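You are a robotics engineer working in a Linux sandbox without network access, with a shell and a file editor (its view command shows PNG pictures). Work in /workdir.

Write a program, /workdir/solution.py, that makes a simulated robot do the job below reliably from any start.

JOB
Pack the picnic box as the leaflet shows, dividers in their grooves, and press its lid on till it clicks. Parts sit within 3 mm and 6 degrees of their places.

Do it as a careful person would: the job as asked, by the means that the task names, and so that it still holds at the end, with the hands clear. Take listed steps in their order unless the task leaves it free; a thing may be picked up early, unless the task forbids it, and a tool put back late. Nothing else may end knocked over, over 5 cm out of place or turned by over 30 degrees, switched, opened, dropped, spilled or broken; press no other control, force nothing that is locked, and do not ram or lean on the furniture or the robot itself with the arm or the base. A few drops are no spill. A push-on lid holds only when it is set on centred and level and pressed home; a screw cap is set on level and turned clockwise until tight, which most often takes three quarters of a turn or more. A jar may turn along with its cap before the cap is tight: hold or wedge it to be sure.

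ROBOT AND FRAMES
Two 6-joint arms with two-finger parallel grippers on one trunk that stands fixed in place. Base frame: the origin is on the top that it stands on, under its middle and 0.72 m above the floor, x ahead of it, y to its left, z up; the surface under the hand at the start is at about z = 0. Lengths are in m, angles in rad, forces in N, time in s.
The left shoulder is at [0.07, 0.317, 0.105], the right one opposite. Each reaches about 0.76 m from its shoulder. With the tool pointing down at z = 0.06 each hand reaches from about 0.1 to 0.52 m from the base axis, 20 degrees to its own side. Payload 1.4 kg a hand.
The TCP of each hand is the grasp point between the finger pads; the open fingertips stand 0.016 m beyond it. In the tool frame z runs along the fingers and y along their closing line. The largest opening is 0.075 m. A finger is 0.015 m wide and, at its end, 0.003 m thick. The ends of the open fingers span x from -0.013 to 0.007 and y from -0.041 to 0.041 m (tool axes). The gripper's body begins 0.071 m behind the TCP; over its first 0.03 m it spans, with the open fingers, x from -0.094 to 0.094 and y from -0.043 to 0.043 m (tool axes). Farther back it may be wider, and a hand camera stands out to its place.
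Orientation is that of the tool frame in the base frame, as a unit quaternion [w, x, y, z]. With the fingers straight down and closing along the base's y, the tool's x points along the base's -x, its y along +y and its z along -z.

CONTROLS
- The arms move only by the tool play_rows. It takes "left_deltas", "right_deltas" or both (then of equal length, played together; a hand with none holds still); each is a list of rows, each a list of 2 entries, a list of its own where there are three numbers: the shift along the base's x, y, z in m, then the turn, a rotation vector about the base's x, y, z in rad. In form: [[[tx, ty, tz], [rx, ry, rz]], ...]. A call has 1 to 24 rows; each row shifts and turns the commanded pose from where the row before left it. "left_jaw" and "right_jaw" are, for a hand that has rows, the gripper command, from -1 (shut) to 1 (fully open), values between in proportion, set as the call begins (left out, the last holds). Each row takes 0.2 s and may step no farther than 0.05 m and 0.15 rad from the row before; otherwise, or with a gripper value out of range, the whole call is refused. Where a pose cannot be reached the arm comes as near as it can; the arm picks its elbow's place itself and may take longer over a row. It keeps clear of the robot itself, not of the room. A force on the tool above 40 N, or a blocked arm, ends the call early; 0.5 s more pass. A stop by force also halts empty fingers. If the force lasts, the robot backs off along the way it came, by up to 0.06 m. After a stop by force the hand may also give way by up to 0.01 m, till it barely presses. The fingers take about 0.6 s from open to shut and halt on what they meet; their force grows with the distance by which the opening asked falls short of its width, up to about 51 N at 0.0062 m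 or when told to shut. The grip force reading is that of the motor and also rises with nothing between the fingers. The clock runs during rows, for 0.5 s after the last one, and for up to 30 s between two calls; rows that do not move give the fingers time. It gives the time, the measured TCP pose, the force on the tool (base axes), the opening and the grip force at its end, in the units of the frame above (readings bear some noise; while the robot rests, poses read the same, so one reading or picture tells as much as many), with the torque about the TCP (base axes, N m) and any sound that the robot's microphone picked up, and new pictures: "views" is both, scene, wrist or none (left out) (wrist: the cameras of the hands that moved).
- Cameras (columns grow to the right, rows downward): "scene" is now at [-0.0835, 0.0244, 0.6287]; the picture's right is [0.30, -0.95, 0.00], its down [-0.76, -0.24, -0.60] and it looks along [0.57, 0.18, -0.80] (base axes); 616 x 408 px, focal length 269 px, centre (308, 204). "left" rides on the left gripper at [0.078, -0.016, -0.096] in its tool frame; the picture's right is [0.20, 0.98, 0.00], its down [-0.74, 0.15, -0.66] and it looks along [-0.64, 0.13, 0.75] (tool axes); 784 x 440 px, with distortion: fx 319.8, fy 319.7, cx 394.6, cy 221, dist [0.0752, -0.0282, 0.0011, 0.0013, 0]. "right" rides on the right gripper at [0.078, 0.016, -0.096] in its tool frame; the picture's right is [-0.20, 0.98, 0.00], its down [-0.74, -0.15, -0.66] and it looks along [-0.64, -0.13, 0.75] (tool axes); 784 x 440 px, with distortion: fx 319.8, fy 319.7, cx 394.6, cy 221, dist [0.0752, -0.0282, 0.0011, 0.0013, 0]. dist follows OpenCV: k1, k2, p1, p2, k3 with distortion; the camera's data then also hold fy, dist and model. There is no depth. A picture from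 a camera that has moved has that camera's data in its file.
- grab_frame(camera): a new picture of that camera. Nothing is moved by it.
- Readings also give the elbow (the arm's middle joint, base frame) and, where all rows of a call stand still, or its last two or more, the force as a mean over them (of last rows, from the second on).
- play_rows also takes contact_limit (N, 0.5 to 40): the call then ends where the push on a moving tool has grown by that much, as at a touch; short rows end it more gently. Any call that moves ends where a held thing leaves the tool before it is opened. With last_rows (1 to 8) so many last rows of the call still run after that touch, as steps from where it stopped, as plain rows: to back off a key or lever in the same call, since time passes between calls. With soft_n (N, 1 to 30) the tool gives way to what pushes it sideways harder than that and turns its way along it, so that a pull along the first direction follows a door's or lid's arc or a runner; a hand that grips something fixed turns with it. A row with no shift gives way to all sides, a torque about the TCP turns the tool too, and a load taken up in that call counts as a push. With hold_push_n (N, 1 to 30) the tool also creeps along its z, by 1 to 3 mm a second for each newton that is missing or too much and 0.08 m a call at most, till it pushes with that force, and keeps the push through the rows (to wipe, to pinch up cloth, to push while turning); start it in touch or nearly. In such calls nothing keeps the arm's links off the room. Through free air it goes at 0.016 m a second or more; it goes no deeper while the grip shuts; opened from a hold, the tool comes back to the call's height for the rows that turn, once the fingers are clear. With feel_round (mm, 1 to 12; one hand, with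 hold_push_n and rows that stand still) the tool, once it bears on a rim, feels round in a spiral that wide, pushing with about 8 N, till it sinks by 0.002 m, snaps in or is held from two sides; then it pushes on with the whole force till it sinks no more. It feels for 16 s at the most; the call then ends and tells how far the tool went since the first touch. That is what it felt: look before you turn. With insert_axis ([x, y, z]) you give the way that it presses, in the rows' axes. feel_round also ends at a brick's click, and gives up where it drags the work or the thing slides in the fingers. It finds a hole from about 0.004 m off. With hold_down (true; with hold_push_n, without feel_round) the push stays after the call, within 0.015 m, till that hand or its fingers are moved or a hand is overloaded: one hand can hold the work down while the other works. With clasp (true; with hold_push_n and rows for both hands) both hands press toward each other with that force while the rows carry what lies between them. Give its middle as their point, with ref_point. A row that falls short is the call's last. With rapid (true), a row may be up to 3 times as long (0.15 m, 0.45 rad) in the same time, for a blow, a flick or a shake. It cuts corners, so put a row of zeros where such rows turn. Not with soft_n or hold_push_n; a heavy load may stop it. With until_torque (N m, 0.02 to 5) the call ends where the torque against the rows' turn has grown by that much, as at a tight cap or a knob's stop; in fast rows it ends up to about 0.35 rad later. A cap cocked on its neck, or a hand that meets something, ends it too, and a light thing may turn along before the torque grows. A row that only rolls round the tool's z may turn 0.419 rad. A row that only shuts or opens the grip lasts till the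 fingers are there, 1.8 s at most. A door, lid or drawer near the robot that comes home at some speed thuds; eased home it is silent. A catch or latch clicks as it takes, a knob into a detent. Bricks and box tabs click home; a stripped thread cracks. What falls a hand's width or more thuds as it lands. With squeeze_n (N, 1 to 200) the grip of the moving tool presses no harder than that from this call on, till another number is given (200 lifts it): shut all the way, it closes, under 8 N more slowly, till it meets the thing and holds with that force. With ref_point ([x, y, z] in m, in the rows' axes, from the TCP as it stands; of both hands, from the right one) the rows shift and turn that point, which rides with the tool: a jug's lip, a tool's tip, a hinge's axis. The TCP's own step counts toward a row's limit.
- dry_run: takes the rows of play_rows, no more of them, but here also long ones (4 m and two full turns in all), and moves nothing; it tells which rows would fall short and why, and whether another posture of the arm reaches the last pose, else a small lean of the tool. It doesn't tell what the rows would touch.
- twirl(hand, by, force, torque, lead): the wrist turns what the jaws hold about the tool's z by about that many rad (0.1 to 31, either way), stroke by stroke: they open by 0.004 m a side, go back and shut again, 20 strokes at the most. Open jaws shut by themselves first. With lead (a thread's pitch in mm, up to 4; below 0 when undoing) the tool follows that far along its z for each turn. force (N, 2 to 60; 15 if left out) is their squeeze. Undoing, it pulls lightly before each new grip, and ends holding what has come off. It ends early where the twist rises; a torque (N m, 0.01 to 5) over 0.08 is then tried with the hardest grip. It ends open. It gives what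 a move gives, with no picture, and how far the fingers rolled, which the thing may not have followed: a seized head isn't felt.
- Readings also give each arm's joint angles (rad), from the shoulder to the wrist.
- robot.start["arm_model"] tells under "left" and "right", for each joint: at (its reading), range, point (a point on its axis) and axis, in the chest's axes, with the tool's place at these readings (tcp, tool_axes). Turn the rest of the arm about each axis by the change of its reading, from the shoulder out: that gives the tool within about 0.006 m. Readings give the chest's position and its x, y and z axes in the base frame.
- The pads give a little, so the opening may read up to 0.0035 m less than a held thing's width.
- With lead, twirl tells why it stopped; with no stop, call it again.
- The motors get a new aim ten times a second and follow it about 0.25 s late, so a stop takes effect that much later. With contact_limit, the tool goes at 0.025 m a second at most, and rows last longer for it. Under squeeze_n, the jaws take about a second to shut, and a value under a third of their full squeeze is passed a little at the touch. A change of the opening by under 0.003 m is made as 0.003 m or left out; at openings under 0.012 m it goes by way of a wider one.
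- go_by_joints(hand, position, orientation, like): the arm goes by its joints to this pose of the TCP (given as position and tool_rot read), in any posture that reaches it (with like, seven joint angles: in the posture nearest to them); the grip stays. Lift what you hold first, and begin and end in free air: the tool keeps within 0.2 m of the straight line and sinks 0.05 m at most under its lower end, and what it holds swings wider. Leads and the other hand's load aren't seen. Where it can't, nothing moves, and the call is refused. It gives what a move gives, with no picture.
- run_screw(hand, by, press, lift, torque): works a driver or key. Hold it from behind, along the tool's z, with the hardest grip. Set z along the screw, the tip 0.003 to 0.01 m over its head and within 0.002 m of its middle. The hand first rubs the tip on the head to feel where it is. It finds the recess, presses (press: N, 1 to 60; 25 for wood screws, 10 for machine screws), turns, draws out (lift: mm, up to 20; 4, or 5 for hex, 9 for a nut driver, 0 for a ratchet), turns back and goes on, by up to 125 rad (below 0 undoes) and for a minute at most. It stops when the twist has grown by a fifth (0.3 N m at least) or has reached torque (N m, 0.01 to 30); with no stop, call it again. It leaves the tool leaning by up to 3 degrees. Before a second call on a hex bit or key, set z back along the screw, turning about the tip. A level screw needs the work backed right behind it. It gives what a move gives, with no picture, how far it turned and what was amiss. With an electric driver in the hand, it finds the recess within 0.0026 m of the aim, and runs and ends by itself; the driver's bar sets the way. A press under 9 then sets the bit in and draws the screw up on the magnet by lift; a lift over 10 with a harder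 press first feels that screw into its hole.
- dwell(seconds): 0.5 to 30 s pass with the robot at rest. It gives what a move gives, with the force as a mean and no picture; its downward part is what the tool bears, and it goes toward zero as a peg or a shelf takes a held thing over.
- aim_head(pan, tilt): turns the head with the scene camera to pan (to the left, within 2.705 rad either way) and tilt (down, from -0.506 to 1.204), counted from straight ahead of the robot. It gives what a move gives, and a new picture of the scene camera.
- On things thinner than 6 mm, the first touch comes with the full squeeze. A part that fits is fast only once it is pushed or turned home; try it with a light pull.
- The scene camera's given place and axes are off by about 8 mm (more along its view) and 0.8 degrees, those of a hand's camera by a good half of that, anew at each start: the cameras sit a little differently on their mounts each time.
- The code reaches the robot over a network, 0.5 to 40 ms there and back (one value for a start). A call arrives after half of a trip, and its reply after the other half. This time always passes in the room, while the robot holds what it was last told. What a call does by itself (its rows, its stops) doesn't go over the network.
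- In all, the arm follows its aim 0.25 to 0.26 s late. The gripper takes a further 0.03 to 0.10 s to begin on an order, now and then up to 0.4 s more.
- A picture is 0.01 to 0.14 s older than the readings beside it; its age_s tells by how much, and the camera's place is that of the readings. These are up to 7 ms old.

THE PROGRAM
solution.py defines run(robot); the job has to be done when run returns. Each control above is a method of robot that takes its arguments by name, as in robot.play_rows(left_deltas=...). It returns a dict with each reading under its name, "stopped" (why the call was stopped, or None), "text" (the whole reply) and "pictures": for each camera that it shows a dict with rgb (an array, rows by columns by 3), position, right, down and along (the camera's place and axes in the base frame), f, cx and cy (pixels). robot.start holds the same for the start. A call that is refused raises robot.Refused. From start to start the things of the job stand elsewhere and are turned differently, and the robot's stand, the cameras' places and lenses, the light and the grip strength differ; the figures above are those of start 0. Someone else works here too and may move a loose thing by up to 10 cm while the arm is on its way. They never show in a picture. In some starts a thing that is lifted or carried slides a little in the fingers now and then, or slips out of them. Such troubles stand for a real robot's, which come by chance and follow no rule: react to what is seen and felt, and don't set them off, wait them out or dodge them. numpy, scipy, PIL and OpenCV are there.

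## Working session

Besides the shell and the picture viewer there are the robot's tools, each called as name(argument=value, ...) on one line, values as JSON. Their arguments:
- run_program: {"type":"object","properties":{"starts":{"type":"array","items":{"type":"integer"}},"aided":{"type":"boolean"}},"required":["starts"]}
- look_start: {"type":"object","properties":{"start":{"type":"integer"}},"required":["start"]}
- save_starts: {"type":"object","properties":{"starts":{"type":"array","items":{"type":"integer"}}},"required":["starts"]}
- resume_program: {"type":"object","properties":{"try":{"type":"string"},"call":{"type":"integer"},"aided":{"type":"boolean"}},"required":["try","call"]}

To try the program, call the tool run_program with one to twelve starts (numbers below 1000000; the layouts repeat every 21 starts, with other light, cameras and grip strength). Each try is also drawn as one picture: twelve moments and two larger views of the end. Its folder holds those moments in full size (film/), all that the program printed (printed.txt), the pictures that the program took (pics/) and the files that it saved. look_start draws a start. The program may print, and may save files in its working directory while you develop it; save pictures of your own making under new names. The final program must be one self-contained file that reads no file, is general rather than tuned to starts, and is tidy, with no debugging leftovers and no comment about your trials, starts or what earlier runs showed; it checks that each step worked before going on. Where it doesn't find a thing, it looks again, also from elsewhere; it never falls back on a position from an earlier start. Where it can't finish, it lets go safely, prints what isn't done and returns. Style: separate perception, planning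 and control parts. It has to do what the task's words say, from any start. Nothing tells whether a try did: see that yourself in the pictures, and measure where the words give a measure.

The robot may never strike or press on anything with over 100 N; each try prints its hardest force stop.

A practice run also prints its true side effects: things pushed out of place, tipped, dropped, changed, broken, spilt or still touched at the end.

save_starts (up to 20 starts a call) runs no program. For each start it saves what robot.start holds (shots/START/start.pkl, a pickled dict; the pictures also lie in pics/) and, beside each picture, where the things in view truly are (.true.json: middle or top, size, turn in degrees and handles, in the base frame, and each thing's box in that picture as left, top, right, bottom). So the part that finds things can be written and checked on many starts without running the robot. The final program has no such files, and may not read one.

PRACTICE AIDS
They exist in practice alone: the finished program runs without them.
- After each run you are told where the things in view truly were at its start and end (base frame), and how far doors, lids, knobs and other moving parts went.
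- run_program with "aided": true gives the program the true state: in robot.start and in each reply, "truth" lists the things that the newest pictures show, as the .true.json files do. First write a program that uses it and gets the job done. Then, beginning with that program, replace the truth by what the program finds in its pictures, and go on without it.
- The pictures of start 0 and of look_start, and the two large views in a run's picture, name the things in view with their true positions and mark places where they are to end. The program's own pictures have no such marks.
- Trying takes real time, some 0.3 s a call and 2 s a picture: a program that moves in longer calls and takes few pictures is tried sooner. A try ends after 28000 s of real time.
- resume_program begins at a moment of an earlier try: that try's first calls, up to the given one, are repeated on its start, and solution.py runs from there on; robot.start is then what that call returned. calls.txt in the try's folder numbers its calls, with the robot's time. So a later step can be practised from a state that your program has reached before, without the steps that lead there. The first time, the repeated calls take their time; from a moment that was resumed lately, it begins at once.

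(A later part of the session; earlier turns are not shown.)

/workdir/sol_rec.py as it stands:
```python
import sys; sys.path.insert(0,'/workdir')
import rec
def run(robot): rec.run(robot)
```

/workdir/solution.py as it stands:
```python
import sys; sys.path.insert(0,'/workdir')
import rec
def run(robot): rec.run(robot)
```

```bash
cd /workdir && cat src/e_plan.py
```

```text
# ======================================================================================
# Planning
# ======================================================================================

IMPOSSIBLE = 1e3
RUN_UPS = np.array([4.5, 7.5, 10.5]) * MM    # lightly shut fingers close in 3 mm steps; from here, one ends in a slight dent


def _gripper_cloud():
    """Points on a shut gripper, and the side that each moves to as it opens."""
    points = []
    for z in (15.8, 14, 12, 10, 8, 5.5, 3, 0, -4, -8, -13, -19, -26, -35, -47, -55):
        back, front, inner, outer = (np.interp(z, FINGER[:, 0], column) for column in FINGER.T[1:])
        across = np.linspace(back, front, 4 if z > -10 else 5)
        points += [(x, side * outer, z, side) for side in (-1, 1) for x in across]
        points += [(x, side * inner, z, side) for side in (-1, 1) for x in (back, front)]
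    points += [(x, y, z, 0) for x in (-94, -45, 10) for y in (-62, -25, 25, 62) for z in (-58, -95)]
    points += [(x, y, z, 0) for x, z in ((35, -125), (68, -96), (86, -89), (102, -108), (-80, -166)) for y in (-27, 0, 27)]
    points = np.array(points, float)
    return points[:, :3] * MM, points[:, 3:] * (0, 1, 0)


GRIPPER, GRIPPER_SIDES = _gripper_cloud()
PADS = (abs(GRIPPER[:, 1]) < 1 * MM) & (GRIPPER[:, 2] > -15 * MM)


def gripper_points(width):
    return GRIPPER + GRIPPER_SIDES * np.reshape(width, np.shape(width) + (1, 1)) / 2


def load_points(hand):
    """Points on a gripper and on what it holds, in the tool's frame."""
    held = [carry(hand.held.local, hand.held.kind.points)] if hand.held else []
    return np.vstack([gripper_points(hand.width), *held])


def clearance(points, obstacles, enough, floor=True):
    """For each set of points, the distance to the table or the nearest (solid, pose)."""
    flat = points.reshape(-1, 3)
    room = np.minimum(flat[:, 2], enough) if floor else np.full(len(flat), enough)
    low, high = flat.min(0), flat.max(0)
    for solid, pose in obstacles:
        centre = pose[:3, :3] @ solid.centre + pose[:3, 3]
        extent = abs(pose[:3, :3]) @ (solid.high - solid.low) / 2 + enough
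        if (centre + extent > low).all() and (centre - extent < high).all():
            near = np.flatnonzero(flat[:, 2] < centre[2] + extent[2])
            near = near[(abs(flat[near, :2] - centre[:2]) < extent[:2]).all(1)]
            room[near] = np.minimum(room[near], solid.distance(carry(inverse(pose), flat[near])))
    return room.reshape(points.shape[:-1]).min(-1)


@dataclass(eq=False)
class Grip:
    """A way of holding a part: the tool's pose in the part's frame, up to the part's symmetry."""
    tool: np.ndarray
    width: float
    span: float     # the width as the open fingers pass it
    cost: float
    final: bool     # whether the part may go into the box held like this


def spins(kind):
    return turn(2, np.arange(0, 360, 10 if kind.is_round else 180) * DEG)


def grips(kind):
    """Steep grips for the box, flat ones for a long reach, and ones from the side for a toppled thing."""
    if kind in DIVIDERS:
        ways = itertools.product((0, 10, 20), (0,), kind.bites, (0,), (0,))
    elif kind is LID:
        ways = [*itertools.product((-15, 0, 10, 20, 30, 40), (0,), kind.bites, (0, 90), (0,)),
                *itertools.product((47, 54, 59, 63), (0, -15), kind.bites, (0, -15, 15), (0,)),
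                *itertools.product((47, 54, 59, 63), (0,), kind.bites, (90, 78, 102), (0,))]
    else:
        sides = (0,) if kind.is_round else (0, 90)
        ways = [*itertools.product((-44, -36, -15, 0, 10, 20, 30, 40), (0,), kind.bites, sides, (0,)),
                *itertools.product((47, 53, 57, 62, 68), (0, -5, -9)[:3 * kind.is_round or 1], kind.bites[-2:], sides, (0,)),
                *itertools.product((47, 54), (0,), kind.bites[:1], (0,), (0, -14, 14)),
                *itertools.product((-90, -70, 70, 90), (0,), kind.bites[:len(kind.topples)], (0,), (0,))]
    found = []
    for pitch, offset, bite, side, roll in ways:
        tool = (shift(offset * MM, 0, bite * MM) @ turn(2, side * DEG) @ turn(0, roll * DEG) @ turn(1, -pitch * DEG)
                @ DOWN @ shift(*-BITE))
        skew = abs((side + 45) % 90 - 45)
        heights, halves = kind.solids[0].layers.T[[0, 1 if side > 45 else 2]]
        width = 2 * np.interp(np.linspace(bite - 5.5, bite + 12) * MM, heights, halves).max()
        cost = 0.15 * kind.bites.index(bite) + 0.3 * (side > 45) + 0.1 * (abs(roll) + skew) + abs(offset) * 0.15 * kind.small
        final = not side and not roll and -20 < pitch <= (40 if kind.small else 20)
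        found.append(Grip(tool, width, width + 0.6 * MM * skew, cost, final))
    return found


@dataclass
class Move:
    """One pick and set-down: the hand, its pose in the part's frame, and the part's next resting pose."""
    hand: Hand
    tool: np.ndarray
    width: float
    opening: float
    spot: np.ndarray = None     # None for the part's place in the box


class Planner:
    """Chooses hands, grips, stops on the way and routes."""

    def __init__(self, scene):
        self.scene = scene
        self.hands = list(scene.hands.values())
        self.barred = []    # (hand, tool pose) that the robot would not reach

    def place(self, thing):
        """Where the leaflet puts a thing, in the base frame."""
        if thing.kind is LID:
            return self.scene.box.pose @ shift(z=20 * MM)
        kind, u, v, angle = PLAN[self.scene.parts.index(thing)]
        level = FLOOR + CUP_FLOOR * (kind in CAKES)
        return self.scene.box.pose @ shift(u * MM, v * MM, level) @ turn(2, angle * DEG)

    def delivery(self, thing):
        """Where a thing is let go: just above its place, and for a cake halfway towards the middle of its cup."""
        pose = shift(z=(3 if thing.kind in CAKES else 0.5) * MM) @ self.place(thing)
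        if thing.kind in CAKES:
            cup = self.scene.parts[self.scene.parts.index(thing) - len(CAKES)]
            pose[:2, 3] += (cup.middle - self.place(cup)[:3, 3])[:2] / 2
        return pose

    def stands(self, thing):
        """Two slanting poses in which a divider can be stood on the box's floor, clear of the grooves."""
        middle = self.scene.box.pose @ shift(0 if thing.kind is LONG_DIVIDER else -40 * MM, -24.5 * MM, FLOOR)
        along = heading(self.place(thing)) - heading(middle)
        return [middle @ turn(2, along + slant * DEG) for slant in (-22, 22)]

    def misfit(self, thing):
        """How far a thing is from its place, as a share of what is allowed."""
        if thing.lost or thing.parent is not self.scene.box:
            return np.inf
        kind, off = thing.kind, inverse(self.place(thing)) @ thing.pose
        cosine = off[2, 2] if kind.is_round else (abs(np.diag(off)[:3]).sum() - 1) / 2
        shares = [norm(carry(off, kind.middle[None])[0] - kind.middle) / (3 * MM), np.arccos(min(cosine, 1)) / (6 * DEG)]
        if not kind.small:
            shares.append(abs(carry(off, kind.points)[:, 2] - kind.points[:, 2]).max() / (3.5 * MM))
        return max(shares)

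    def error(self, thing):  #DEV
        off = inverse(self.place(thing)) @ thing.pose  #DEV
        off = off @ turn(2, -heading(off) if thing.kind.is_round else np.pi * (off[0, 0] < 0))  #DEV
        return np.r_[(carry(off, thing.kind.middle[None])[0] - thing.kind.middle) / MM, rotvec(off[:3, :3]) / DEG]  #DEV
  #DEV
    def next_part(self):
        """The first part in the leaflet's order that is not yet packed; of like parts, the nearest goes first."""
        parts = self.scene.parts
        first = next((thing for thing in parts if not thing.packed), None)
        if first is None or first.parent:
            return first
        nearest = min((thing for thing in parts if thing.kind is first.kind and not thing.parent),
                      key=lambda t: np.inf if t.lost else min(norm(t.middle - hand.linkage.base) for hand in self.hands))
        i, j = parts.index(first), parts.index(nearest)
        parts[i], parts[j] = nearest, first
        return nearest

    def cruise(self):
        """A height above everything on the table but the leaflet."""
        lid = self.scene.lid
        return (90 if lid.parent is self.scene.box else 68) * MM

    def obstacles(self, *but):
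        poses = [(t, t.pose) for t in self.scene.things if t.known and t not in but and not isinstance(t.parent, Hand)]
        fixed = [(solid, np.eye(4)) for solid in TRUNK]
        fixed += [(solid, shift(*hand.linkage.base)) for solid in FOOT for hand in self.hands]
        fixed += [(COUNTER, self.scene.mat.pose)] if self.scene.mat.known else []
        return [(solid, pose) for thing, pose in poses for solid in thing.solids] + fixed

    def _slack(self, hand, poses):
        """How far a hand's joints keep from their limits at true poses; none where the robot has declined to go."""
        slack = hand.linkage.slack(hand.reading_for(poses, rounds=1))
        for barred in (pose for owner, pose in self.barred if owner is hand):
            alike = (poses * barred)[..., :3, :3].sum((-1, -2)) > 1 + 2 * np.cos(12 * DEG)
            slack[alike & (norm(poses[..., :3, 3] - barred[:3, 3]) < 0.02)] = 0
        return slack

    def _rate(self, thing, pose, tools, widths, gap, tolerance=-0.2 * MM):
        """Cost per hand of each tool pose (part's frame) on a thing at a pose, and the room it leaves."""
        poses = pose @ tools
        slack = np.array([np.minimum(self._slack(hand, poses), self._slack(hand, raised(hand, poses, 0.045)) + 0.03)
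                          for hand in self.hands])
        room = np.full(slack.shape[1:], -1.0)
        usable = slack.max(0) > 0.04
        if usable.any():
            own = [(solid, pose) for solid in thing.solids[1:] if thing.kind is LID]
            widths = np.broadcast_to(widths, usable.shape)[usable]
            shut = gripper_points(np.maximum(widths - 5 * MM, 0.75 * widths))[:, PADS]
            points = carry(poses[usable], np.hstack([gripper_points(widths + 2 * gap), shut]))
            room[usable] = clearance(points, self.obstacles(thing) + own, 10 * MM)
        straight = np.array([hand.linkage.joints(poses)[..., 2] - 0.5 for hand in self.hands]).clip(0)
        cost = (np.exp(-(slack.clip(0) - 0.04) / 0.12) + 1.5 * np.exp(-straight / 0.25) + 3 * np.exp(-straight / 0.07)
                + 2 * np.exp(-room.clip(-2 * MM) / (1.5 * MM)) + 3 * (1 + poses[..., 2, 2]))
        return np.where((slack > 0.04) & (room > -tolerance), cost, IMPOSSIBLE), room

    def choose(self, thing, prefer=None):
        """The best next move for a thing, straight into the box or by way of a free spot; None if there is none."""
        kind, options = thing.kind, grips(thing.kind)
        tools = spins(kind) @ np.array([grip.tool for grip in options])[:, None]
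        spans = np.array([[grip.span] for grip in options])
        own = np.array([grip.cost for grip in options])
        final = np.array([grip.final for grip in options])

        def rate(pose):
            return self._rate(thing, pose, tools, spans, 3.5 * MM)[0].min(-1)

        put = np.full((2, len(options)), IMPOSSIBLE)
        put[:, final] = self._rate(thing, self.delivery(thing), tools[final], spans[final], 1.5 * MM)[0].min(-1)
        gap = (1.5 if thing.parent and kind.small else 3.5) * MM
        pick, room = self._rate(thing, thing.pose, tools, spans, gap)
        if prefer:
            kept = inverse(thing.pose) @ prefer[1]
            pick += 0.5 * (3 - (tools[..., :3, :3] * kept[:3, :3]).sum((-1, -2))).clip(max=0.6)
            pick[1 - self.hands.index(prefer[0])] += 1
        take = pick.min(-1) + own
        plans = [(take + put, None)]
        if kind not in DIVIDERS and 2.8 < plans[0][0].min() and take.min() < IMPOSSIBLE:
            for standing, leaning, lying in self._stops(thing):
                upright = rate(standing)
                onward = (upright + own + put).min() + 1
                plans.append((take + upright + onward, standing))
                if min(total.min() for total, _ in plans) >= IMPOSSIBLE:
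                    plans += [(take + rate(pose) + onward + 1, pose) for pose in leaning]
                    for pose in lying:
                        there = rate(pose)
                        plans.append((take + there + (there + own + upright).min() + onward + 3, pose))
        total, spot = min(plans, key=lambda plan: plan[0].min())
        if total.min() >= IMPOSSIBLE:
            return None
        hand, index = np.unravel_index(total.argmin(), total.shape)
        grip, spin = options[index], pick[hand, index].argmin()
        gap += np.clip(room[index, spin] / 2, 0, 4.5 * MM)
        opening = grip.span + 2 * gap
        if not kind.squeeze:
            opening = grip.width + max(run_up for run_up in RUN_UPS if run_up <= max(opening - grip.width, RUN_UPS[0]))
        move = Move(self.hands[hand], tools[index, spin], grip.width, min(opening, OPEN), spot)
        move.cost = total.min(), room[index, spin]  #DEV
        return move

    def _stops(self, thing):
        """Poses at free spots: each an upright one, ones that keep the thing's lean, and ones that leave it lying."""
        kind, lean = thing.kind, np.arccos(min(abs(thing.pose[2, 2]), 1))
        for spot in self._free_spots(thing):
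            turned = [resting(kind, turn(2, yaw) @ thing.pose, spot[:3, 3]) for yaw in np.arange(12) * 30 * DEG]
            for k in range(1 if kind.is_round else 6):
                leaning = turned if k == 0 and 3 * DEG < lean < 35 * DEG else []
                yield spot @ turn(2, k * 30 * DEG), leaning, turned if k == 0 and lean >= 35 * DEG else []

    def refuge(self, hand, width):
        """A free spot at which the held thing can be set down as it is held; None if there is none."""
        stops = list(self._stops(hand.held))
        poses = [stop[0] for stop in stops] + [pose for stop in stops for pose in stop[1] + stop[2]]
        return next((pose for pose in poses if self.set_down(hand, pose, width)), None)

    def vacant(self, thing, pose):
        return clearance(carry(pose, thing.kind.points), self.obstacles(thing, self.scene.mat), 5 * MM, floor=False) > 2 * MM

    def _free_spots(self, thing):
        """Bare, level places to set a thing down: one handy for each arm, and one that both reach."""
        grid = np.stack(np.meshgrid(np.arange(-0.4, 0.4, 0.015), np.arange(-0.27, 0.13, 0.015), [0.0]), -1)
        points = carry(self.scene.mat.pose, grid.reshape(-1, 3))
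        inside = self.scene.on_mat(points)
        size = thing.kind.radius if thing.kind.small else norm(thing.kind.half)
        room = clearance(points[:, None] + (0, 0, 0.017), self.obstacles(thing, self.scene.mat), 0.2, floor=False) - size
        level = (abs(inside) > size + 5 * MM) if thing.kind.small else inside > 0.07
        reach = np.array([norm(points - hand.linkage.base) for hand in self.hands])
        crowding = 2 * np.exp(-room / 0.025) + IMPOSSIBLE * ~(level & (room > 8 * MM)) + 0.3 * (inside < 0)
        awkward = ((reach - 0.33) / 0.13) ** 2
        points[:, 2] = MAT.height * (inside > 0)
        costs = [crowding + extra for extra in (*awkward, awkward.mean(0))]
        picks = dict.fromkeys(cost.argmin() for cost in costs if cost.min() < 4)
        return [shift(*points[i]) @ turn(2, heading(self.scene.mat.pose)) for i in picks]

    def set_down(self, hand, pose, width):
        """The spin of the held thing at a pose that suits the hand best, its room and its cost; None if none does."""
        thing, options = hand.held, spins(hand.held.kind)
        costs, room = self._rate(thing, pose, options @ inverse(thing.local), width, 1.5 * MM, tolerance=1.5 * MM)
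        cost = costs[self.hands.index(hand)]
        return (options[cost.argmin()], room[cost.argmin()], cost.min()) if cost.min() < IMPOSSIBLE else None

    def viewpoint(self, point, across, distance):
        """A hand, and its pose for a look at a point from a distance; the view crosses a direction, if one is given."""
        tilts, swings, further = (grid.ravel() for grid in np.meshgrid(
            np.arange(0, 67, 11) * DEG, np.arange(-100, 101, 20) * DEG, (0, 0.04, 0.1, 0.2)))
        views = []
        for hand in self.hands:
            x, y, _ = point - hand.linkage.base
            poses = shift(*point) @ turn(2, np.arctan2(y, x)) @ turn(1, -tilts) @ turn(2, swings) @ DOWN
            poses[:, :3, 3] += (0.2 * poses[:, :3, 0] - poses[:, :3, 2]) * (distance + 16 * MM + further)[:, None]
            poses[:, 2, 3] += (self.cruise() - carry(poses, load_points(hand))[..., 2].min(1)).clip(0)
            room = clearance(carry(poses, gripper_points(OPEN)), self.obstacles(), 12 * MM)
            slack = self._slack(hand, poses)
            costs = (np.hypot(x, y) + 0.17 * tilts + 0.05 * abs(swings) + 5 * further + 50 * (12 * MM - room)
                     + (poses[:, :3, 0] @ across) ** 2 + 0.2 * np.exp(-slack.clip(0) / 0.15)
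                     + IMPOSSIBLE * ((slack < 0.06) | (room < 2 * MM)))
            views.append((costs.min(), hand, poses[costs.argmin()]))
        return min(views, key=lambda view: view[0])[1:]

    def beats(self, thing):
        """Points to search from close by: where a thing's paint was seen from afar, then where least has been seen."""
        scene, points = self.scene, []
        for hint in scene.hints.pop(thing.kind, [])[::-1]:
            taken = points + [t.middle for t in scene.parts if t.sure]
            if all(norm((hint - point)[:2]) > 0.025 for point in taken):
                points.append(hint)
        near = norm(AROUND_MAT[:, None] - AROUND_MAT) < 0.08
        for k in range(18 * scene.mat.known):
            if k % 2 and points:
                yield points.pop(0)
                continue
            cells = carry(scene.mat.pose, AROUND_MAT)
            reach = np.min([norm(cells - hand.linkage.base) for hand in self.hands], 0)
            odds = scene.unsearched * (reach > 0.08) * (reach < 0.78) * (norm(cells) > 0.08)
            best = (odds * (near @ odds)).argmax()
            scene.unsearched[near[best]] *= 0.4
            yield cells[best]

    def parking(self, hand, point=np.zeros(3)):
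        """A pose out of the way near the arm's foot: higher over furniture, and aside if the other arm has to reach near there."""
        outward = np.sign(hand.linkage.base[1]) * (65 if norm(point - hand.linkage.base) < 0.22 else 15) * DEG
        spot = shift(*hand.linkage.base) @ turn(2, outward) @ shift(0.28 if hand.held is self.scene.lid else 0.2)
        low, high = spot @ shift(z=0.15) @ DOWN, spot @ shift(0.02, 0, 0.27) @ turn(1, -40 * DEG) @ DOWN
        return low if clearance(carry(low, load_points(hand)), self.obstacles(), 25 * MM) > 20 * MM else high

    def crowds(self, idle, busy, point):
        """Whether an idle hand stands near the line on which the other arm reaches for a point."""
        line = np.linspace(busy.linkage.base, point, 12)
        here = idle.pose[:3, 3]
        return norm((line - here)[:, :2]).min() < 0.3 and norm(here - self.parking(idle, point)[:3, 3]) > 0.04

    def route(self, hand, start, goal):
        """Readings along a free way between two readings, clear of the table's things and the leaflet."""
        linkage, obstacles = hand.linkage, self.obstacles()
        cloud = load_points(hand)
        first, last = linkage.joints(start), linkage.joints(goal)
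        share = np.linspace(0, 1, 41)
        straight = linkage.tool(first + (last - first) * share[:, None])
        true = hand.pose @ inverse(hand.reading)
        lowest = carry(true @ straight, cloud)[..., 2].min(1)
        bulge = np.sin(share * np.pi).clip(0) ** 0.7
        sag = (np.minimum(np.interp(share, (0, 1), lowest[[0, -1]]), self.cruise()) - lowest).clip(0)
        detours = np.array(list(itertools.product(*[(0, -0.05, 0.05, -0.12, 0.12)] * 2, (0, 0.02, 0.05))))
        best = None
        for detour in detours[norm(detours).argsort(kind="stable")]:
            way = straight.copy()
            way[:, :3, 3] += np.outer(sag, (0, 0, 1)) + np.outer(bulge, detour)
            room = clearance(carry(true @ way, cloud), obstacles, 15 * MM)
            needed = np.minimum(room[0] + 0.06 * share, room[-1] + 0.06 * (1 - share)).clip(max=max(room[[0, -1]].min(), 5 * MM))
            merit = (room - needed).min() - (linkage.slack(way[1:-1]).min() < 0.005)
            if best is None or merit > best[0]:
                best = merit, way
            if merit > -1 * MM:
                break
        return best[1]


def raised(hand, poses, height):
    """Tool poses lifted by a height, and drawn in as far as a stretched arm needs for that."""
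    lifted = shift(z=height) @ poses
    lifted[..., :3, 3] += hand.linkage.overreach(lifted @ inverse(poses) @ hand.reading_for(poses, rounds=1))
    return lifted
```

```bash
cd /workdir && cat src/a_geom.py src/b_parts.py
```

```text
"""Pack the picnic box as its leaflet shows and press the lid on.

The file has five parts: geometry, the catalogue of parts, perception, planning and control.
Poses are 4 x 4 matrices, twists are (shift, turn), and lengths are in metres.
"""
import contextlib
import copy
import itertools
from collections import Counter
from dataclasses import dataclass

import cv2
import numpy as np
from scipy.spatial import ConvexHull
from scipy.spatial.transform import Rotation

MM = 1e-3
DEG = np.pi / 180
PRINT = False  #DEV
log = checkpoint = lambda *a: None  #DEV


# ======================================================================================
# Geometry
# ======================================================================================

def norm(v):
    return np.sqrt((v * v).sum(-1))


def frame(rotation=np.eye(3), position=(0, 0, 0)):
    pose = np.eye(4)
    pose[:3, :3], pose[:3, 3] = rotation, position
    return pose


def shift(x=0.0, y=0.0, z=0.0):
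    return frame(position=(x, y, z))


def turn(axis, angle):
    """Turn about the axis 0, 1 or 2; an array of angles gives an array of poses."""
    i, j = (axis + 1) % 3, (axis + 2) % 3
    pose = np.tile(np.eye(4), np.shape(angle) + (1, 1))
    pose[..., i, i] = pose[..., j, j] = np.cos(angle)
    pose[..., j, i], pose[..., i, j] = np.sin(angle), -np.sin(angle)
    return pose


def inverse(pose):
    return np.linalg.inv(pose)


def carry(pose, points):
    return points @ np.swapaxes(pose[..., :3, :3], -1, -2) + pose[..., None, :3, 3]


def rotvec(rotation):
    return Rotation.from_matrix(rotation).as_rotvec()


def twisted(twist):
    return frame(cv2.Rodrigues(np.array(twist[3:], float))[0], twist[:3])


def twist_of(pose):
    return np.r_[pose[:3, 3], rotvec(pose[:3, :3])]


def step_between(start, end):
    """Shift and turn, in the outer axes, that lead from one pose to the other."""
    return np.r_[end[:3, 3] - start[:3, 3], rotvec(end[:3, :3] @ start[:3, :3].T)]


def stepped(pose, step):
    return frame(twisted(step)[:3, :3] @ pose[:3, :3], pose[:3, 3] + step[:3])


def adjoint(pose):
    rotation = pose[:3, :3]
    out = np.zeros((6, 6))
    out[:3, :3] = out[3:, 3:] = rotation
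    out[:3, 3:] = np.cross(pose[:3, 3], rotation.T).T
    return out


def spread(shifts, turns):
    """Standard deviations of a twist, given in millimetres and degrees."""
    return np.r_[np.ones(3) * shifts * MM, np.ones(3) * turns * DEG]


# ======================================================================================
# Catalogue: the robot's build, the parts, and the plan on the leaflet
# ======================================================================================

# Hue in degrees, saturation (below 0 for cool hues) and value, as (none, full, full, none) bounds.
PAINTS = {
    "mat": (None, (-0.6, -0.45, 0.2, 0.33), (0.15, 0.25, 0.85, 1.0)),
    "paper": (None, (-0.3, -0.2, 0.25, 0.38), (0.4, 0.55, 2, 3)),
    "rice": (None, (-0.3, -0.2, 0.36, 0.5), (0.3, 0.45, 2, 3)),
    "grey": (None, (-0.6, -0.4, 0.5, 1.0), (-1, 0, 0.33, 0.48)),
    "dark": (None, None, (-1, 0, 0.2, 0.32)),
    "yellow": ((31, 37, 58, 66), (0.5, 0.68, 2, 3), (0.12, 0.22, 2, 3)),
    "rim": ((25, 33, 60, 75), (0.12, 0.5, 2, 3), (0.2, 0.32, 2, 3)),
    "orange": ((12, 18, 29, 34), (0.62, 0.76, 2, 3), (0.15, 0.28, 2, 3)),
    "red": ((-20, -10, 12, 19), (0.5, 0.64, 2, 3), (0.1, 0.2, 2, 3)),
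    "pink": ((-30, -15, 14, 23), (0.15, 0.25, 0.56, 0.68), (0.14, 0.28, 2, 3)),
    "lime": ((55, 63, 90, 105), (0.25, 0.38, 0.8, 0.95), (0.1, 0.2, 2, 3)),
    "green": ((58, 68, 125, 140), (0.35, 0.52, 2, 3), (0.06, 0.12, 0.65, 0.85)),
    "teal": ((140, 150, 180, 190), (-3, -2, -0.45, -0.3), (0.08, 0.15, 0.7, 0.9)),
    "blue": ((180, 195, 235, 250), (-3, -2, -0.28, -0.15), (0.05, 0.1, 0.55, 0.7)),
}
SHADES = {"rice": 1, "dark": -1, "grey": -1, "blue": -1}    # paints that are lighter or darker than what lies round them
MAT_COLOUR = np.array([150.0, 160.0, 160.0])


class Solid:
    """A convex piece, stacked from rounded rectangles (z, half x, half y, corner[, x, y]) in mm.

    With a wall it is hollow and open at the top. Its faces across y mirror their background, and so
    show no outline, when they are seen at a sine below its gloss. One that blends has the box's own paint.
    """

    def __init__(self, paint, layers, wall=0.0, at=(0, 0), capped=False, gloss=0.0, blends=False):
        self.paint, self.wall, self.capped, self.gloss, self.blends = paint, wall * MM, capped, gloss, blends
        self.layers = np.array([(*row, *at)[:6] for row in layers], float) * MM
        angle = np.concatenate([np.linspace(k, k + 1, 9) for k in range(4)]) * np.pi / 2
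        side = np.repeat([(1, 1), (-1, 1), (-1, -1), (1, -1)], 9, axis=0)
        ring = np.c_[np.cos(angle), np.sin(angle)]
        points = np.vstack([np.c_[side * (hx - r, hy - r) + ring * r + (x, y), np.full(36, z)]
                            for z, hx, hy, r, x, y in self.layers])
        hull = ConvexHull(points)
        self.points = points[hull.vertices]
        self.planes = np.unique(hull.equations.round(6), axis=0)
        self.low, self.high = points.min(0), points.max(0)
        self.centre, self.radius = (self.low + self.high) / 2, norm(self.high - self.low) / 2
        face, corner = np.nonzero(hull.neighbors > np.arange(len(hull.neighbors))[:, None])
        edges = points[hull.simplices[face[:, None], (corner[:, None] + (1, 2)) % 3]]
        sides = hull.equations[np.c_[face, hull.neighbors[face, corner]], :3]
        twist = (np.cross(sides[:, 0], sides[:, 1]) * (edges[:, 1] - edges[:, 0])).sum(1)
        sides[twist < 0] = sides[twist < 0, ::-1]
        self.edges, self.sides = edges[abs(twist) > 1e-8], sides[abs(twist) > 1e-8]
        z, hx, hy, r = layers[-1][:4]
        inset = wall - max(self.high[0] / MM - hx, 0)
        self.mouth = Solid(paint, [(z - k, hx - inset, hy - inset, r - inset) for k in (0.5, 0.4)]) if wall else None

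    def warped(self, warp):
        """A copy for the eye, deformed by an affine map."""
        other, back = copy.copy(self), inverse(warp)
        other.points, other.edges = carry(warp, self.points), carry(warp, self.edges)
        other.sides, other.planes = self.sides @ back[:3, :3], self.planes @ back
        other.mouth = self.mouth and self.mouth.warped(warp)
        return other

    def distance(self, points):
        """Signed distance of points from the surface."""
        z = points[..., 2]
        hx, hy, r, x, y = (np.interp(z, self.layers[:, 0], c) for c in self.layers.T[1:])
        side = _corner_distance(abs(points[..., 0] - x) - hx + r, abs(points[..., 1] - y) - hy + r) - r
        if self.wall:
            side = abs(side + self.wall / 2) - self.wall / 2
        return _corner_distance(side, np.maximum(z - self.high[2], self.low[2] - z))

    def blocks(self, eye, points, margin):
        """Which sight lines from the eye to the points pass through this piece."""
        room = margin - self.planes[:, :3] @ eye - self.planes[:, 3]
        rate = (points - eye) @ self.planes[:, :3].T
        with np.errstate(divide="ignore", invalid="ignore"):
            reach = room / rate
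        enter = np.where(rate < 0, reach, 0).max(1)
        hit = enter < np.where(rate > 0, reach, 1).min(1).clip(max=1)
        if self.wall:
            entry = eye + (points - eye) * enter[:, None]
            hit &= self.distance(entry) < 2 * margin + 0.5 * MM
        return hit


def _corner_distance(a, b):
    return np.hypot(a.clip(0), b.clip(0)) + np.maximum(a, b).clip(max=0)


def block(paint, hx, hy, low, high, corner=0.0, edge=0.0, **more):
    """A box or cylinder whose top and bottom edges are rounded by edge."""
    arc = [(edge * (1 - np.cos(a)), edge * (1 - np.sin(a))) for a in np.linspace(0, np.pi / 2, 4 if edge else 1)]
    rows = [(low + up, cut) for up, cut in arc] + [(high - up, cut) for up, cut in arc[::-1]]
    return Solid(paint, [(z, hx - cut, hy - cut, max(corner - cut, 0)) for z, cut in rows], **more)


def lathe(paint, profile, **more):
    return Solid(paint, [(z, r, r, r) for z, r in profile], **more)


@dataclass(eq=False)
class Kind:
    """A sort of thing. Its origin is the middle of its foot; a flat one is held across its y axis."""
    name: str
    solids: list
    is_round: bool = False
    topples: tuple = ()     # angles about its y axis at which it can also rest
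    bites: tuple = ()       # heights in mm at which the pads may take it, the best first
    squeeze: float = 0.0    # grip force in N; soft food has none set, and is held by a slight dent

    def __post_init__(self):
        self.points = np.vstack([s.points for s in self.solids])
        self.half = self.points.max(0)[:2]
        self.height = self.points[:, 2].max()
        self.middle = np.array([0, 0, self.height / 2])
        self.radius = norm(self.points - self.middle).max()
        self.flip = shift(*self.middle) @ turn(1, np.pi) @ shift(*-self.middle)
        self.small = self.radius < 35 * MM
        self.mark = max(self.solids, key=lambda s: (s.paint in PAINTS, s.high[2]))    # the piece it is spotted by


def divider(name, paint, half):
    layers = [(0, half, 1.4, 0), (21.2, half, 1.4, 0), (34, half - 11.9, 1.4, 0)]
    return Kind(name, [Solid(paint, layers, gloss=0.4)], bites=(22, 26), squeeze=40)


def cup(name, paint):
    flutes, floor = lathe("clear", [(0, 17), (23, 22.4)], wall=4), lathe("floor", [(0.5, 16), (1.5, 16)])
    return Kind(name, [lathe(paint, [(0, 18), (22.7, 23.3)], wall=1.1), flutes, floor], True, bites=(14, 18), squeeze=4)


def cake(name, paint):
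    profile = [(0, 12.5), (1, 13.4), (5, 14.3), (12, 14.9), (20, 14.6), (25, 14), (28, 12.6), (30, 10.2), (31, 4)]
    return Kind(name, [lathe(paint, profile)], True, (90,), (17, 22, 24, 25.5))


def lid_rim():
    """Four bars, each the hull of the skirt that goes over the box and the flange that rests on it."""
    section = [(0, 0, 1.5), (6, 0, 5.6), (8.2, 0, 5.6), (9, 1.2, 5.6)]
    bars = []
    for side in (-1, 1):
        bars.append(Solid("rim", [(z, 96.7, (b - a) / 2, 0, 0, side * (72.7 - (a + b) / 2)) for z, a, b in section]))
        bars.append(Solid("rim", [(z, (b - a) / 2, 70.9, 0, side * (98.9 - (a + b) / 2), 0) for z, a, b in section]))
    return bars


# Pieces painted "plain" or "floor" hide what lies behind them but are not fitted; "clear" ones are only obstacles.
MAT = Kind("mat", [block("mat", 400, 150, 0, 6)])
LEAFLET = Kind("leaflet", [block("paper", 209, 1, 0, 297)])
RACK = Kind("rack", [block("plain", 102, 42, 0, 12)])
CLOTH = Kind("cloth", [block("clear", 65, 65, 0, 45, 65, 20)], True)
RIBS = [(89.6, 19, 2.4, 4.5), (-89.6, 19, 2.4, 4.5), (16, 12.2, 4.5, 2.8), (16, -63.5, 4.5, 2.5)]
BOX = Kind("box", [block("yellow", 95, 69, 0, 26, 5, 1, wall=3), block("floor", 91, 65, 1, 4)]
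           + [block("clear", hx, hy, 3, 25, at=(x, y)) for x, y, hx, hy in RIBS])
LID = Kind("lid", [block("yellow", 25, 8, 30.8, 49, 3.2, 3.2), *lid_rim(), block("clear", 96, 70, 9, 31)],
           bites=(40, 43), squeeze=45)
LONG_DIVIDER, SHORT_DIVIDER = divider("long divider", "green", 91.5), divider("short divider", "orange", 41)
ROLL = Kind("roll", [block("dark", 17.9, 17.9, 0, 30, 17.9, 0.4, capped=True), lathe("rice", [(29.9, 16.9), (30, 16.9)])],
            True, (90,), (17, 21, 23, 25))
BLUE_CUP, RED_CUP = cup("blue cup", "blue"), cup("red cup", "red")
PINK_CAKE, GREEN_CAKE = cake("pink cake", "pink"), cake("green cake", "lime")
OMELETTE = Kind("omelette", [block("yellow", 9.55, 21.1, 0, 29, 5, 4.8, blends=True)], False, (90,), (16, 20, 23))
BOTTLE = Kind("bottle", [lathe("dark", [(0, 9.2), (1.1, 10.3), (26, 10.3), (28, 8)]),
                         lathe("red", [(28, 6.9), (38, 6.9), (39, 6)])], True, (90,), (18, 22), 10)
TRUNK = [block("clear", 55, 55, 0, 50, 55), block("clear", 28, 28, 0, 600, 28)]
FOOT = [block("clear", 64, 64, 0, 150, 64), block("clear", 45, 105, 0, 15)]
COUNTER = block("clear", 1200, 300, 0, 210, at=(0, 660))    # the kitchen units behind the table, in the mat's frame
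FLOOR, CUP_FLOOR = 4 * MM, 4 * MM
DIVIDERS, CAKES = (LONG_DIVIDER, SHORT_DIVIDER), (PINK_CAKE, GREEN_CAKE)
RACK_FLOOR = 9 * MM
AROUND_MAT = np.mgrid[-0.45:0.46:0.03, -0.3:0.19:0.03, 0.02:0.03].reshape(3, -1).T     # where parts are looked for

# The leaflet, in its order: (part, place along and across the box in mm, turn in degrees).
PLAN = [(LONG_DIVIDER, 0, 19, 0), (SHORT_DIVIDER, 16, -24.5, 90),
        (ROLL, -63, 43.5, 0), (ROLL, -21, 43.5, 0), (ROLL, 21, 43.5, 0), (ROLL, 63, 43.5, 0),
        (BLUE_CUP, -64, -25, 0), (RED_CUP, -13, -25, 0), (PINK_CAKE, -64, -25, 0), (GREEN_CAKE, -13, -25, 0),
        (OMELETTE, 32.3, -25, 0), (OMELETTE, 54.2, -25, 0), (BOTTLE, 79, -25, 0)]

# A finger's section along the tool's z, in mm: (z, back x, front x, inner y, outer y).
FINGER = np.array([(-62, -92, 7, 3.2, 24), (-47, -64, 7, 3.3, 23), (-32.4, -48, 5.7, 2.1, 16.9),
                   (-11.5, -29, 5.7, 0.7, 8), (2, -16.5, 5.7, -0.1, 5.5), (15.8, -3.2, 5.7, -0.1, 2.8)])
PALM = block("plain", 50, 46, -95, -62, at=(-45, 0))
LIMBS = [(1, block("plain", 33, 33, -50, 200, 33)), (1, block("plain", 50, 50, 170, 310, 50)),       # (link, piece)
         (2, block("plain", 50, 50, -50, 290, 50)), (3, block("plain", 60, 60, -110, 50, 60)),
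         (5, block("plain", 90, 50, -110, 0, 20, at=(-70, 0)))]
OPEN = 75 * MM
BITE = np.array([-1.3, 0, 10.5]) * MM   # the spot on the pads that is brought to a part


def finger_solids(width):
    solids = []
    for side in (-1, 1):
        rows = [(z, (front - back) / 2, (outer - inner) / 2, 0, (front + back) / 2,
                 side * (outer + inner + width / MM) / 2) for z, back, front, inner, outer in FINGER]
        solids += [Solid("grey" if low[0] > -40 else "plain", (low, high)) for low, high in zip(rows, rows[1:])]
    return solids + [PALM]


HANDS = ("left", "right")
DOWN = frame(np.diag([-1.0, 1.0, -1.0]))


class Linkage:
    """The kinematics of one arm; all methods also take stacks of poses or joint angles."""

    AXES = (2, 1, 1, 1, 0, 2)
    LOW = np.array([-2.5, -1.535, 0.45, -1.535, -1.535, -2.059])
    HIGH = np.array([2.5, 2.059, 3.054, 1.535, 1.535, 2.059])
    SHOULDER, UPPER, FORE, BEND, WRIST = (0.02, 0, 0.105), 0.264, 0.2522, 0.24, 0.074
    SPAN = 0.504
    TOOL = DOWN @ shift(0.0446, 0, 0.166)

    def __init__(self, model):
        self.base = np.r_[model["point"][0][:2], 0.0]

    def links(self, joints):
        angles = np.moveaxis(joints - (0, 0, self.BEND, np.pi - self.BEND, 0, 0), -1, 0)
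        offsets = (self.base, self.SHOULDER, (0, 0, self.UPPER), (0, 0, self.FORE), (0, 0, -self.WRIST), (0, 0, 0))
        moves = [shift(*offset) @ turn(axis, angle) for offset, axis, angle in zip(offsets, self.AXES, angles)]
        return list(itertools.accumulate(moves, np.matmul))

    def tool(self, joints):
        return self.links(joints)[-1] @ self.TOOL

    def _planar(self, pose):
        """The arm's swing, the wrist's pose and pitch in the arm's plane, and the forearm's end from the shoulder."""
        wrist = pose @ inverse(self.TOOL)
        x, y, z = np.moveaxis(wrist[..., :3, 3] - self.base, -1, 0)
        swing = np.arctan2(y, x)
        rest = turn(2, -swing) @ wrist
        pitch = np.arctan2(rest[..., 0, 2], rest[..., 2, 2])
        out = np.hypot(x, y) + self.WRIST * np.sin(pitch) - self.SHOULDER[0]
        return swing, rest, pitch, out, z + self.WRIST * np.cos(pitch) - self.SHOULDER[2]

    def overreach(self, pose):
        """The level shift that brings a pose near enough for the elbow to stay bent."""
        swing, _, _, out, up = self._planar(pose)
        excess = (out - np.sqrt((self.SPAN ** 2 - up ** 2).clip(0))).clip(0)
        return -excess[..., None] * np.stack([np.cos(swing), np.sin(swing), 0 * swing], -1)

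    def joints(self, pose):
        swing, rest, pitch, out, up = self._planar(pose)
        cosine = (out ** 2 + up ** 2 - self.UPPER ** 2 - self.FORE ** 2) / (2 * self.UPPER * self.FORE)
        bend = np.arccos(np.clip(cosine, -1, 1))
        lean = np.arctan2(out, up) - np.arctan2(self.FORE * np.sin(bend), self.UPPER + self.FORE * np.cos(bend))
        elbow = bend + self.BEND
        return np.stack([swing, lean, elbow, np.pi + pitch - lean - elbow, -np.arcsin(rest[..., 1, 2].clip(-1, 1)),
                         np.arctan2(rest[..., 1, 0], rest[..., 1, 1])], -1)

    def slack(self, pose):
        """The least distance of a joint from its limit at this pose; below 0 when out of reach."""
        joints = self.joints(pose)
        return np.minimum(joints - self.LOW, self.HIGH - joints).min(-1)
```

```bash
cd /workdir && cat sol_rec.py > solution.py && cat rec.py | head -80
```

```text
"""dev recorder: logs calls, snapshots the scene before each observe, checkpoints the packer."""
import pickle,io,os,time,sys,numpy as np
import main as M,cv2
cv2.setNumThreads(1)
np.set_printoptions(linewidth=200,suppress=True,precision=1)
SHARED={n:v for n,v in vars(M).items() if isinstance(v,(M.Kind,M.Solid))}
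for n,v in list(SHARED.items()):
    if isinstance(v,M.Kind):
        SHARED[n+'.solids']=v.solids
IDS={id(v):n for n,v in SHARED.items()}
class P(pickle.Pickler):
    def persistent_id(s,o):
        if id(o) in IDS: return IDS[id(o)]
        if isinstance(o,Rec): return 'robot'
        if isinstance(o,(M.Picture,M.Match)): return 'none'
class U(pickle.Unpickler):
    robot=None
    def persistent_load(s,k): return s.robot if k=='robot' else None if k=='none' else SHARED[k]
def save(o,f):
    with open(f,'wb') as h: P(h,4).dump(o)
def load(f,robot=None):
    u=U(open(f,'rb'));u.robot=robot;o=u.load()
    sc=o[0] if isinstance(o,tuple) else o.scene
    for h in sc.hands.values(): h.solids=M.finger_solids(h.width)
    for t in sc.things:
        t.solids=t.kind.solids;t.__dict__.setdefault('reversal',0.)
    sc.__dict__.setdefault('hints',{});sc.__dict__.setdefault('unsearched',np.ones(len(M.AROUND_MAT)))
    return o
EVENTS=('take','leave','jostle','lose','refute')
class Abort(Exception): pass
class Rec:
    setbacks=0;limit=99;calls=99999
    def __init__(s,robot,n=0):
        s.r=robot;s.start=robot.start;s.Refused=robot.Refused;s.n=n;s.clock=0;s.depth=0;os.makedirs('snap',exist_ok=True);s.f=open('log.pkl','wb');s.truth=robot.start.get('truth');s.keep('start',{},robot.start)
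    def keep(s,name,kw,r):
        q={k:v for k,v in r.items() if k!='pictures'};pickle.dump((s.n,name,kw,q),s.f);s.f.flush();s.clock=r.get('clock',s.clock);s.truth=r.get('truth',s.truth)
    def __getattr__(s,name):
        def call(**kw):
            r=getattr(s.r,name)(**kw);s.n+=1;s.keep(name,kw,r);return r
        return call
def install(rec):
    out=open('dev.txt','w');t0=time.time()
    def log(*a):
        print(f'{rec.n:4d} {rec.clock:6.1f} {time.time()-t0:5.0f}',*a,file=out,flush=True)
        rec.setbacks+=a[0]=='SETBACK'
        if a[0]=='=== ' and (rec.setbacks>=rec.limit or rec.n>rec.calls): raise Abort
    M.log=log
    obs=M.Scene.observe
    def observe(sc,name,data):
        save((sc,name,data,rec.truth),f'snap/{rec.n:04d}{name[0]}.pkl');t=time.process_time();obs(sc,name,data)
        log('  look',name,f'{time.process_time()-t:.1f}s',' | '.join(f'{k[:16]} {m.support:.2f}/{m.count}' if m else k for k,m in sc.fits if m or k=='WIDE'))
    M.Scene.observe=observe
    for nm in EVENTS:
        def wrap(nm,f):
            def g(sc,*a):
                rec.depth+=1
                if rec.depth==1: pickle.dump((rec.n,'event',nm,[('T',sc.things.index(x)) if isinstance(x,M.Thing) else ('H',x.name) if isinstance(x,M.Hand) else ('V',x) for x in a]),rec.f)
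                try: return f(sc,*a)
                finally: rec.depth-=1
            return g
        if hasattr(M.Scene,nm): setattr(M.Scene,nm,wrap(nm,getattr(M.Scene,nm)))
    def checkpoint(pk,thing):
        log('=== ',thing.kind.name);save(pk,f'snap/cp{rec.n:04d}.pkl')
    M.checkpoint=checkpoint
    return log
def start_no():
    import re
    for p in [os.getcwd()]+list(os.environ.values()):
        m=re.search(r'start(\d+)',p)
        if m: return int(m[1])
def run(robot,resume=None,only=None,limit=9,calls=900):
    rec=Rec(robot,int(resume[-8:-4]) if resume else 0);rec.limit=limit;rec.calls=calls;log=install(rec)
    try:
        if resume:
            pk=load(resume,rec);pk.finish()
        elif only is not None:
            pk=M.Packer(rec);pk.reviewed=True;pk.reviews=9;M.Packer.review=lambda s: s.locate(s.scene.box)
            for t in pk.scene.parts: t.packed=not any(k in t.kind.name for k in only)
            pk.run()
        else: M.run(rec)
```

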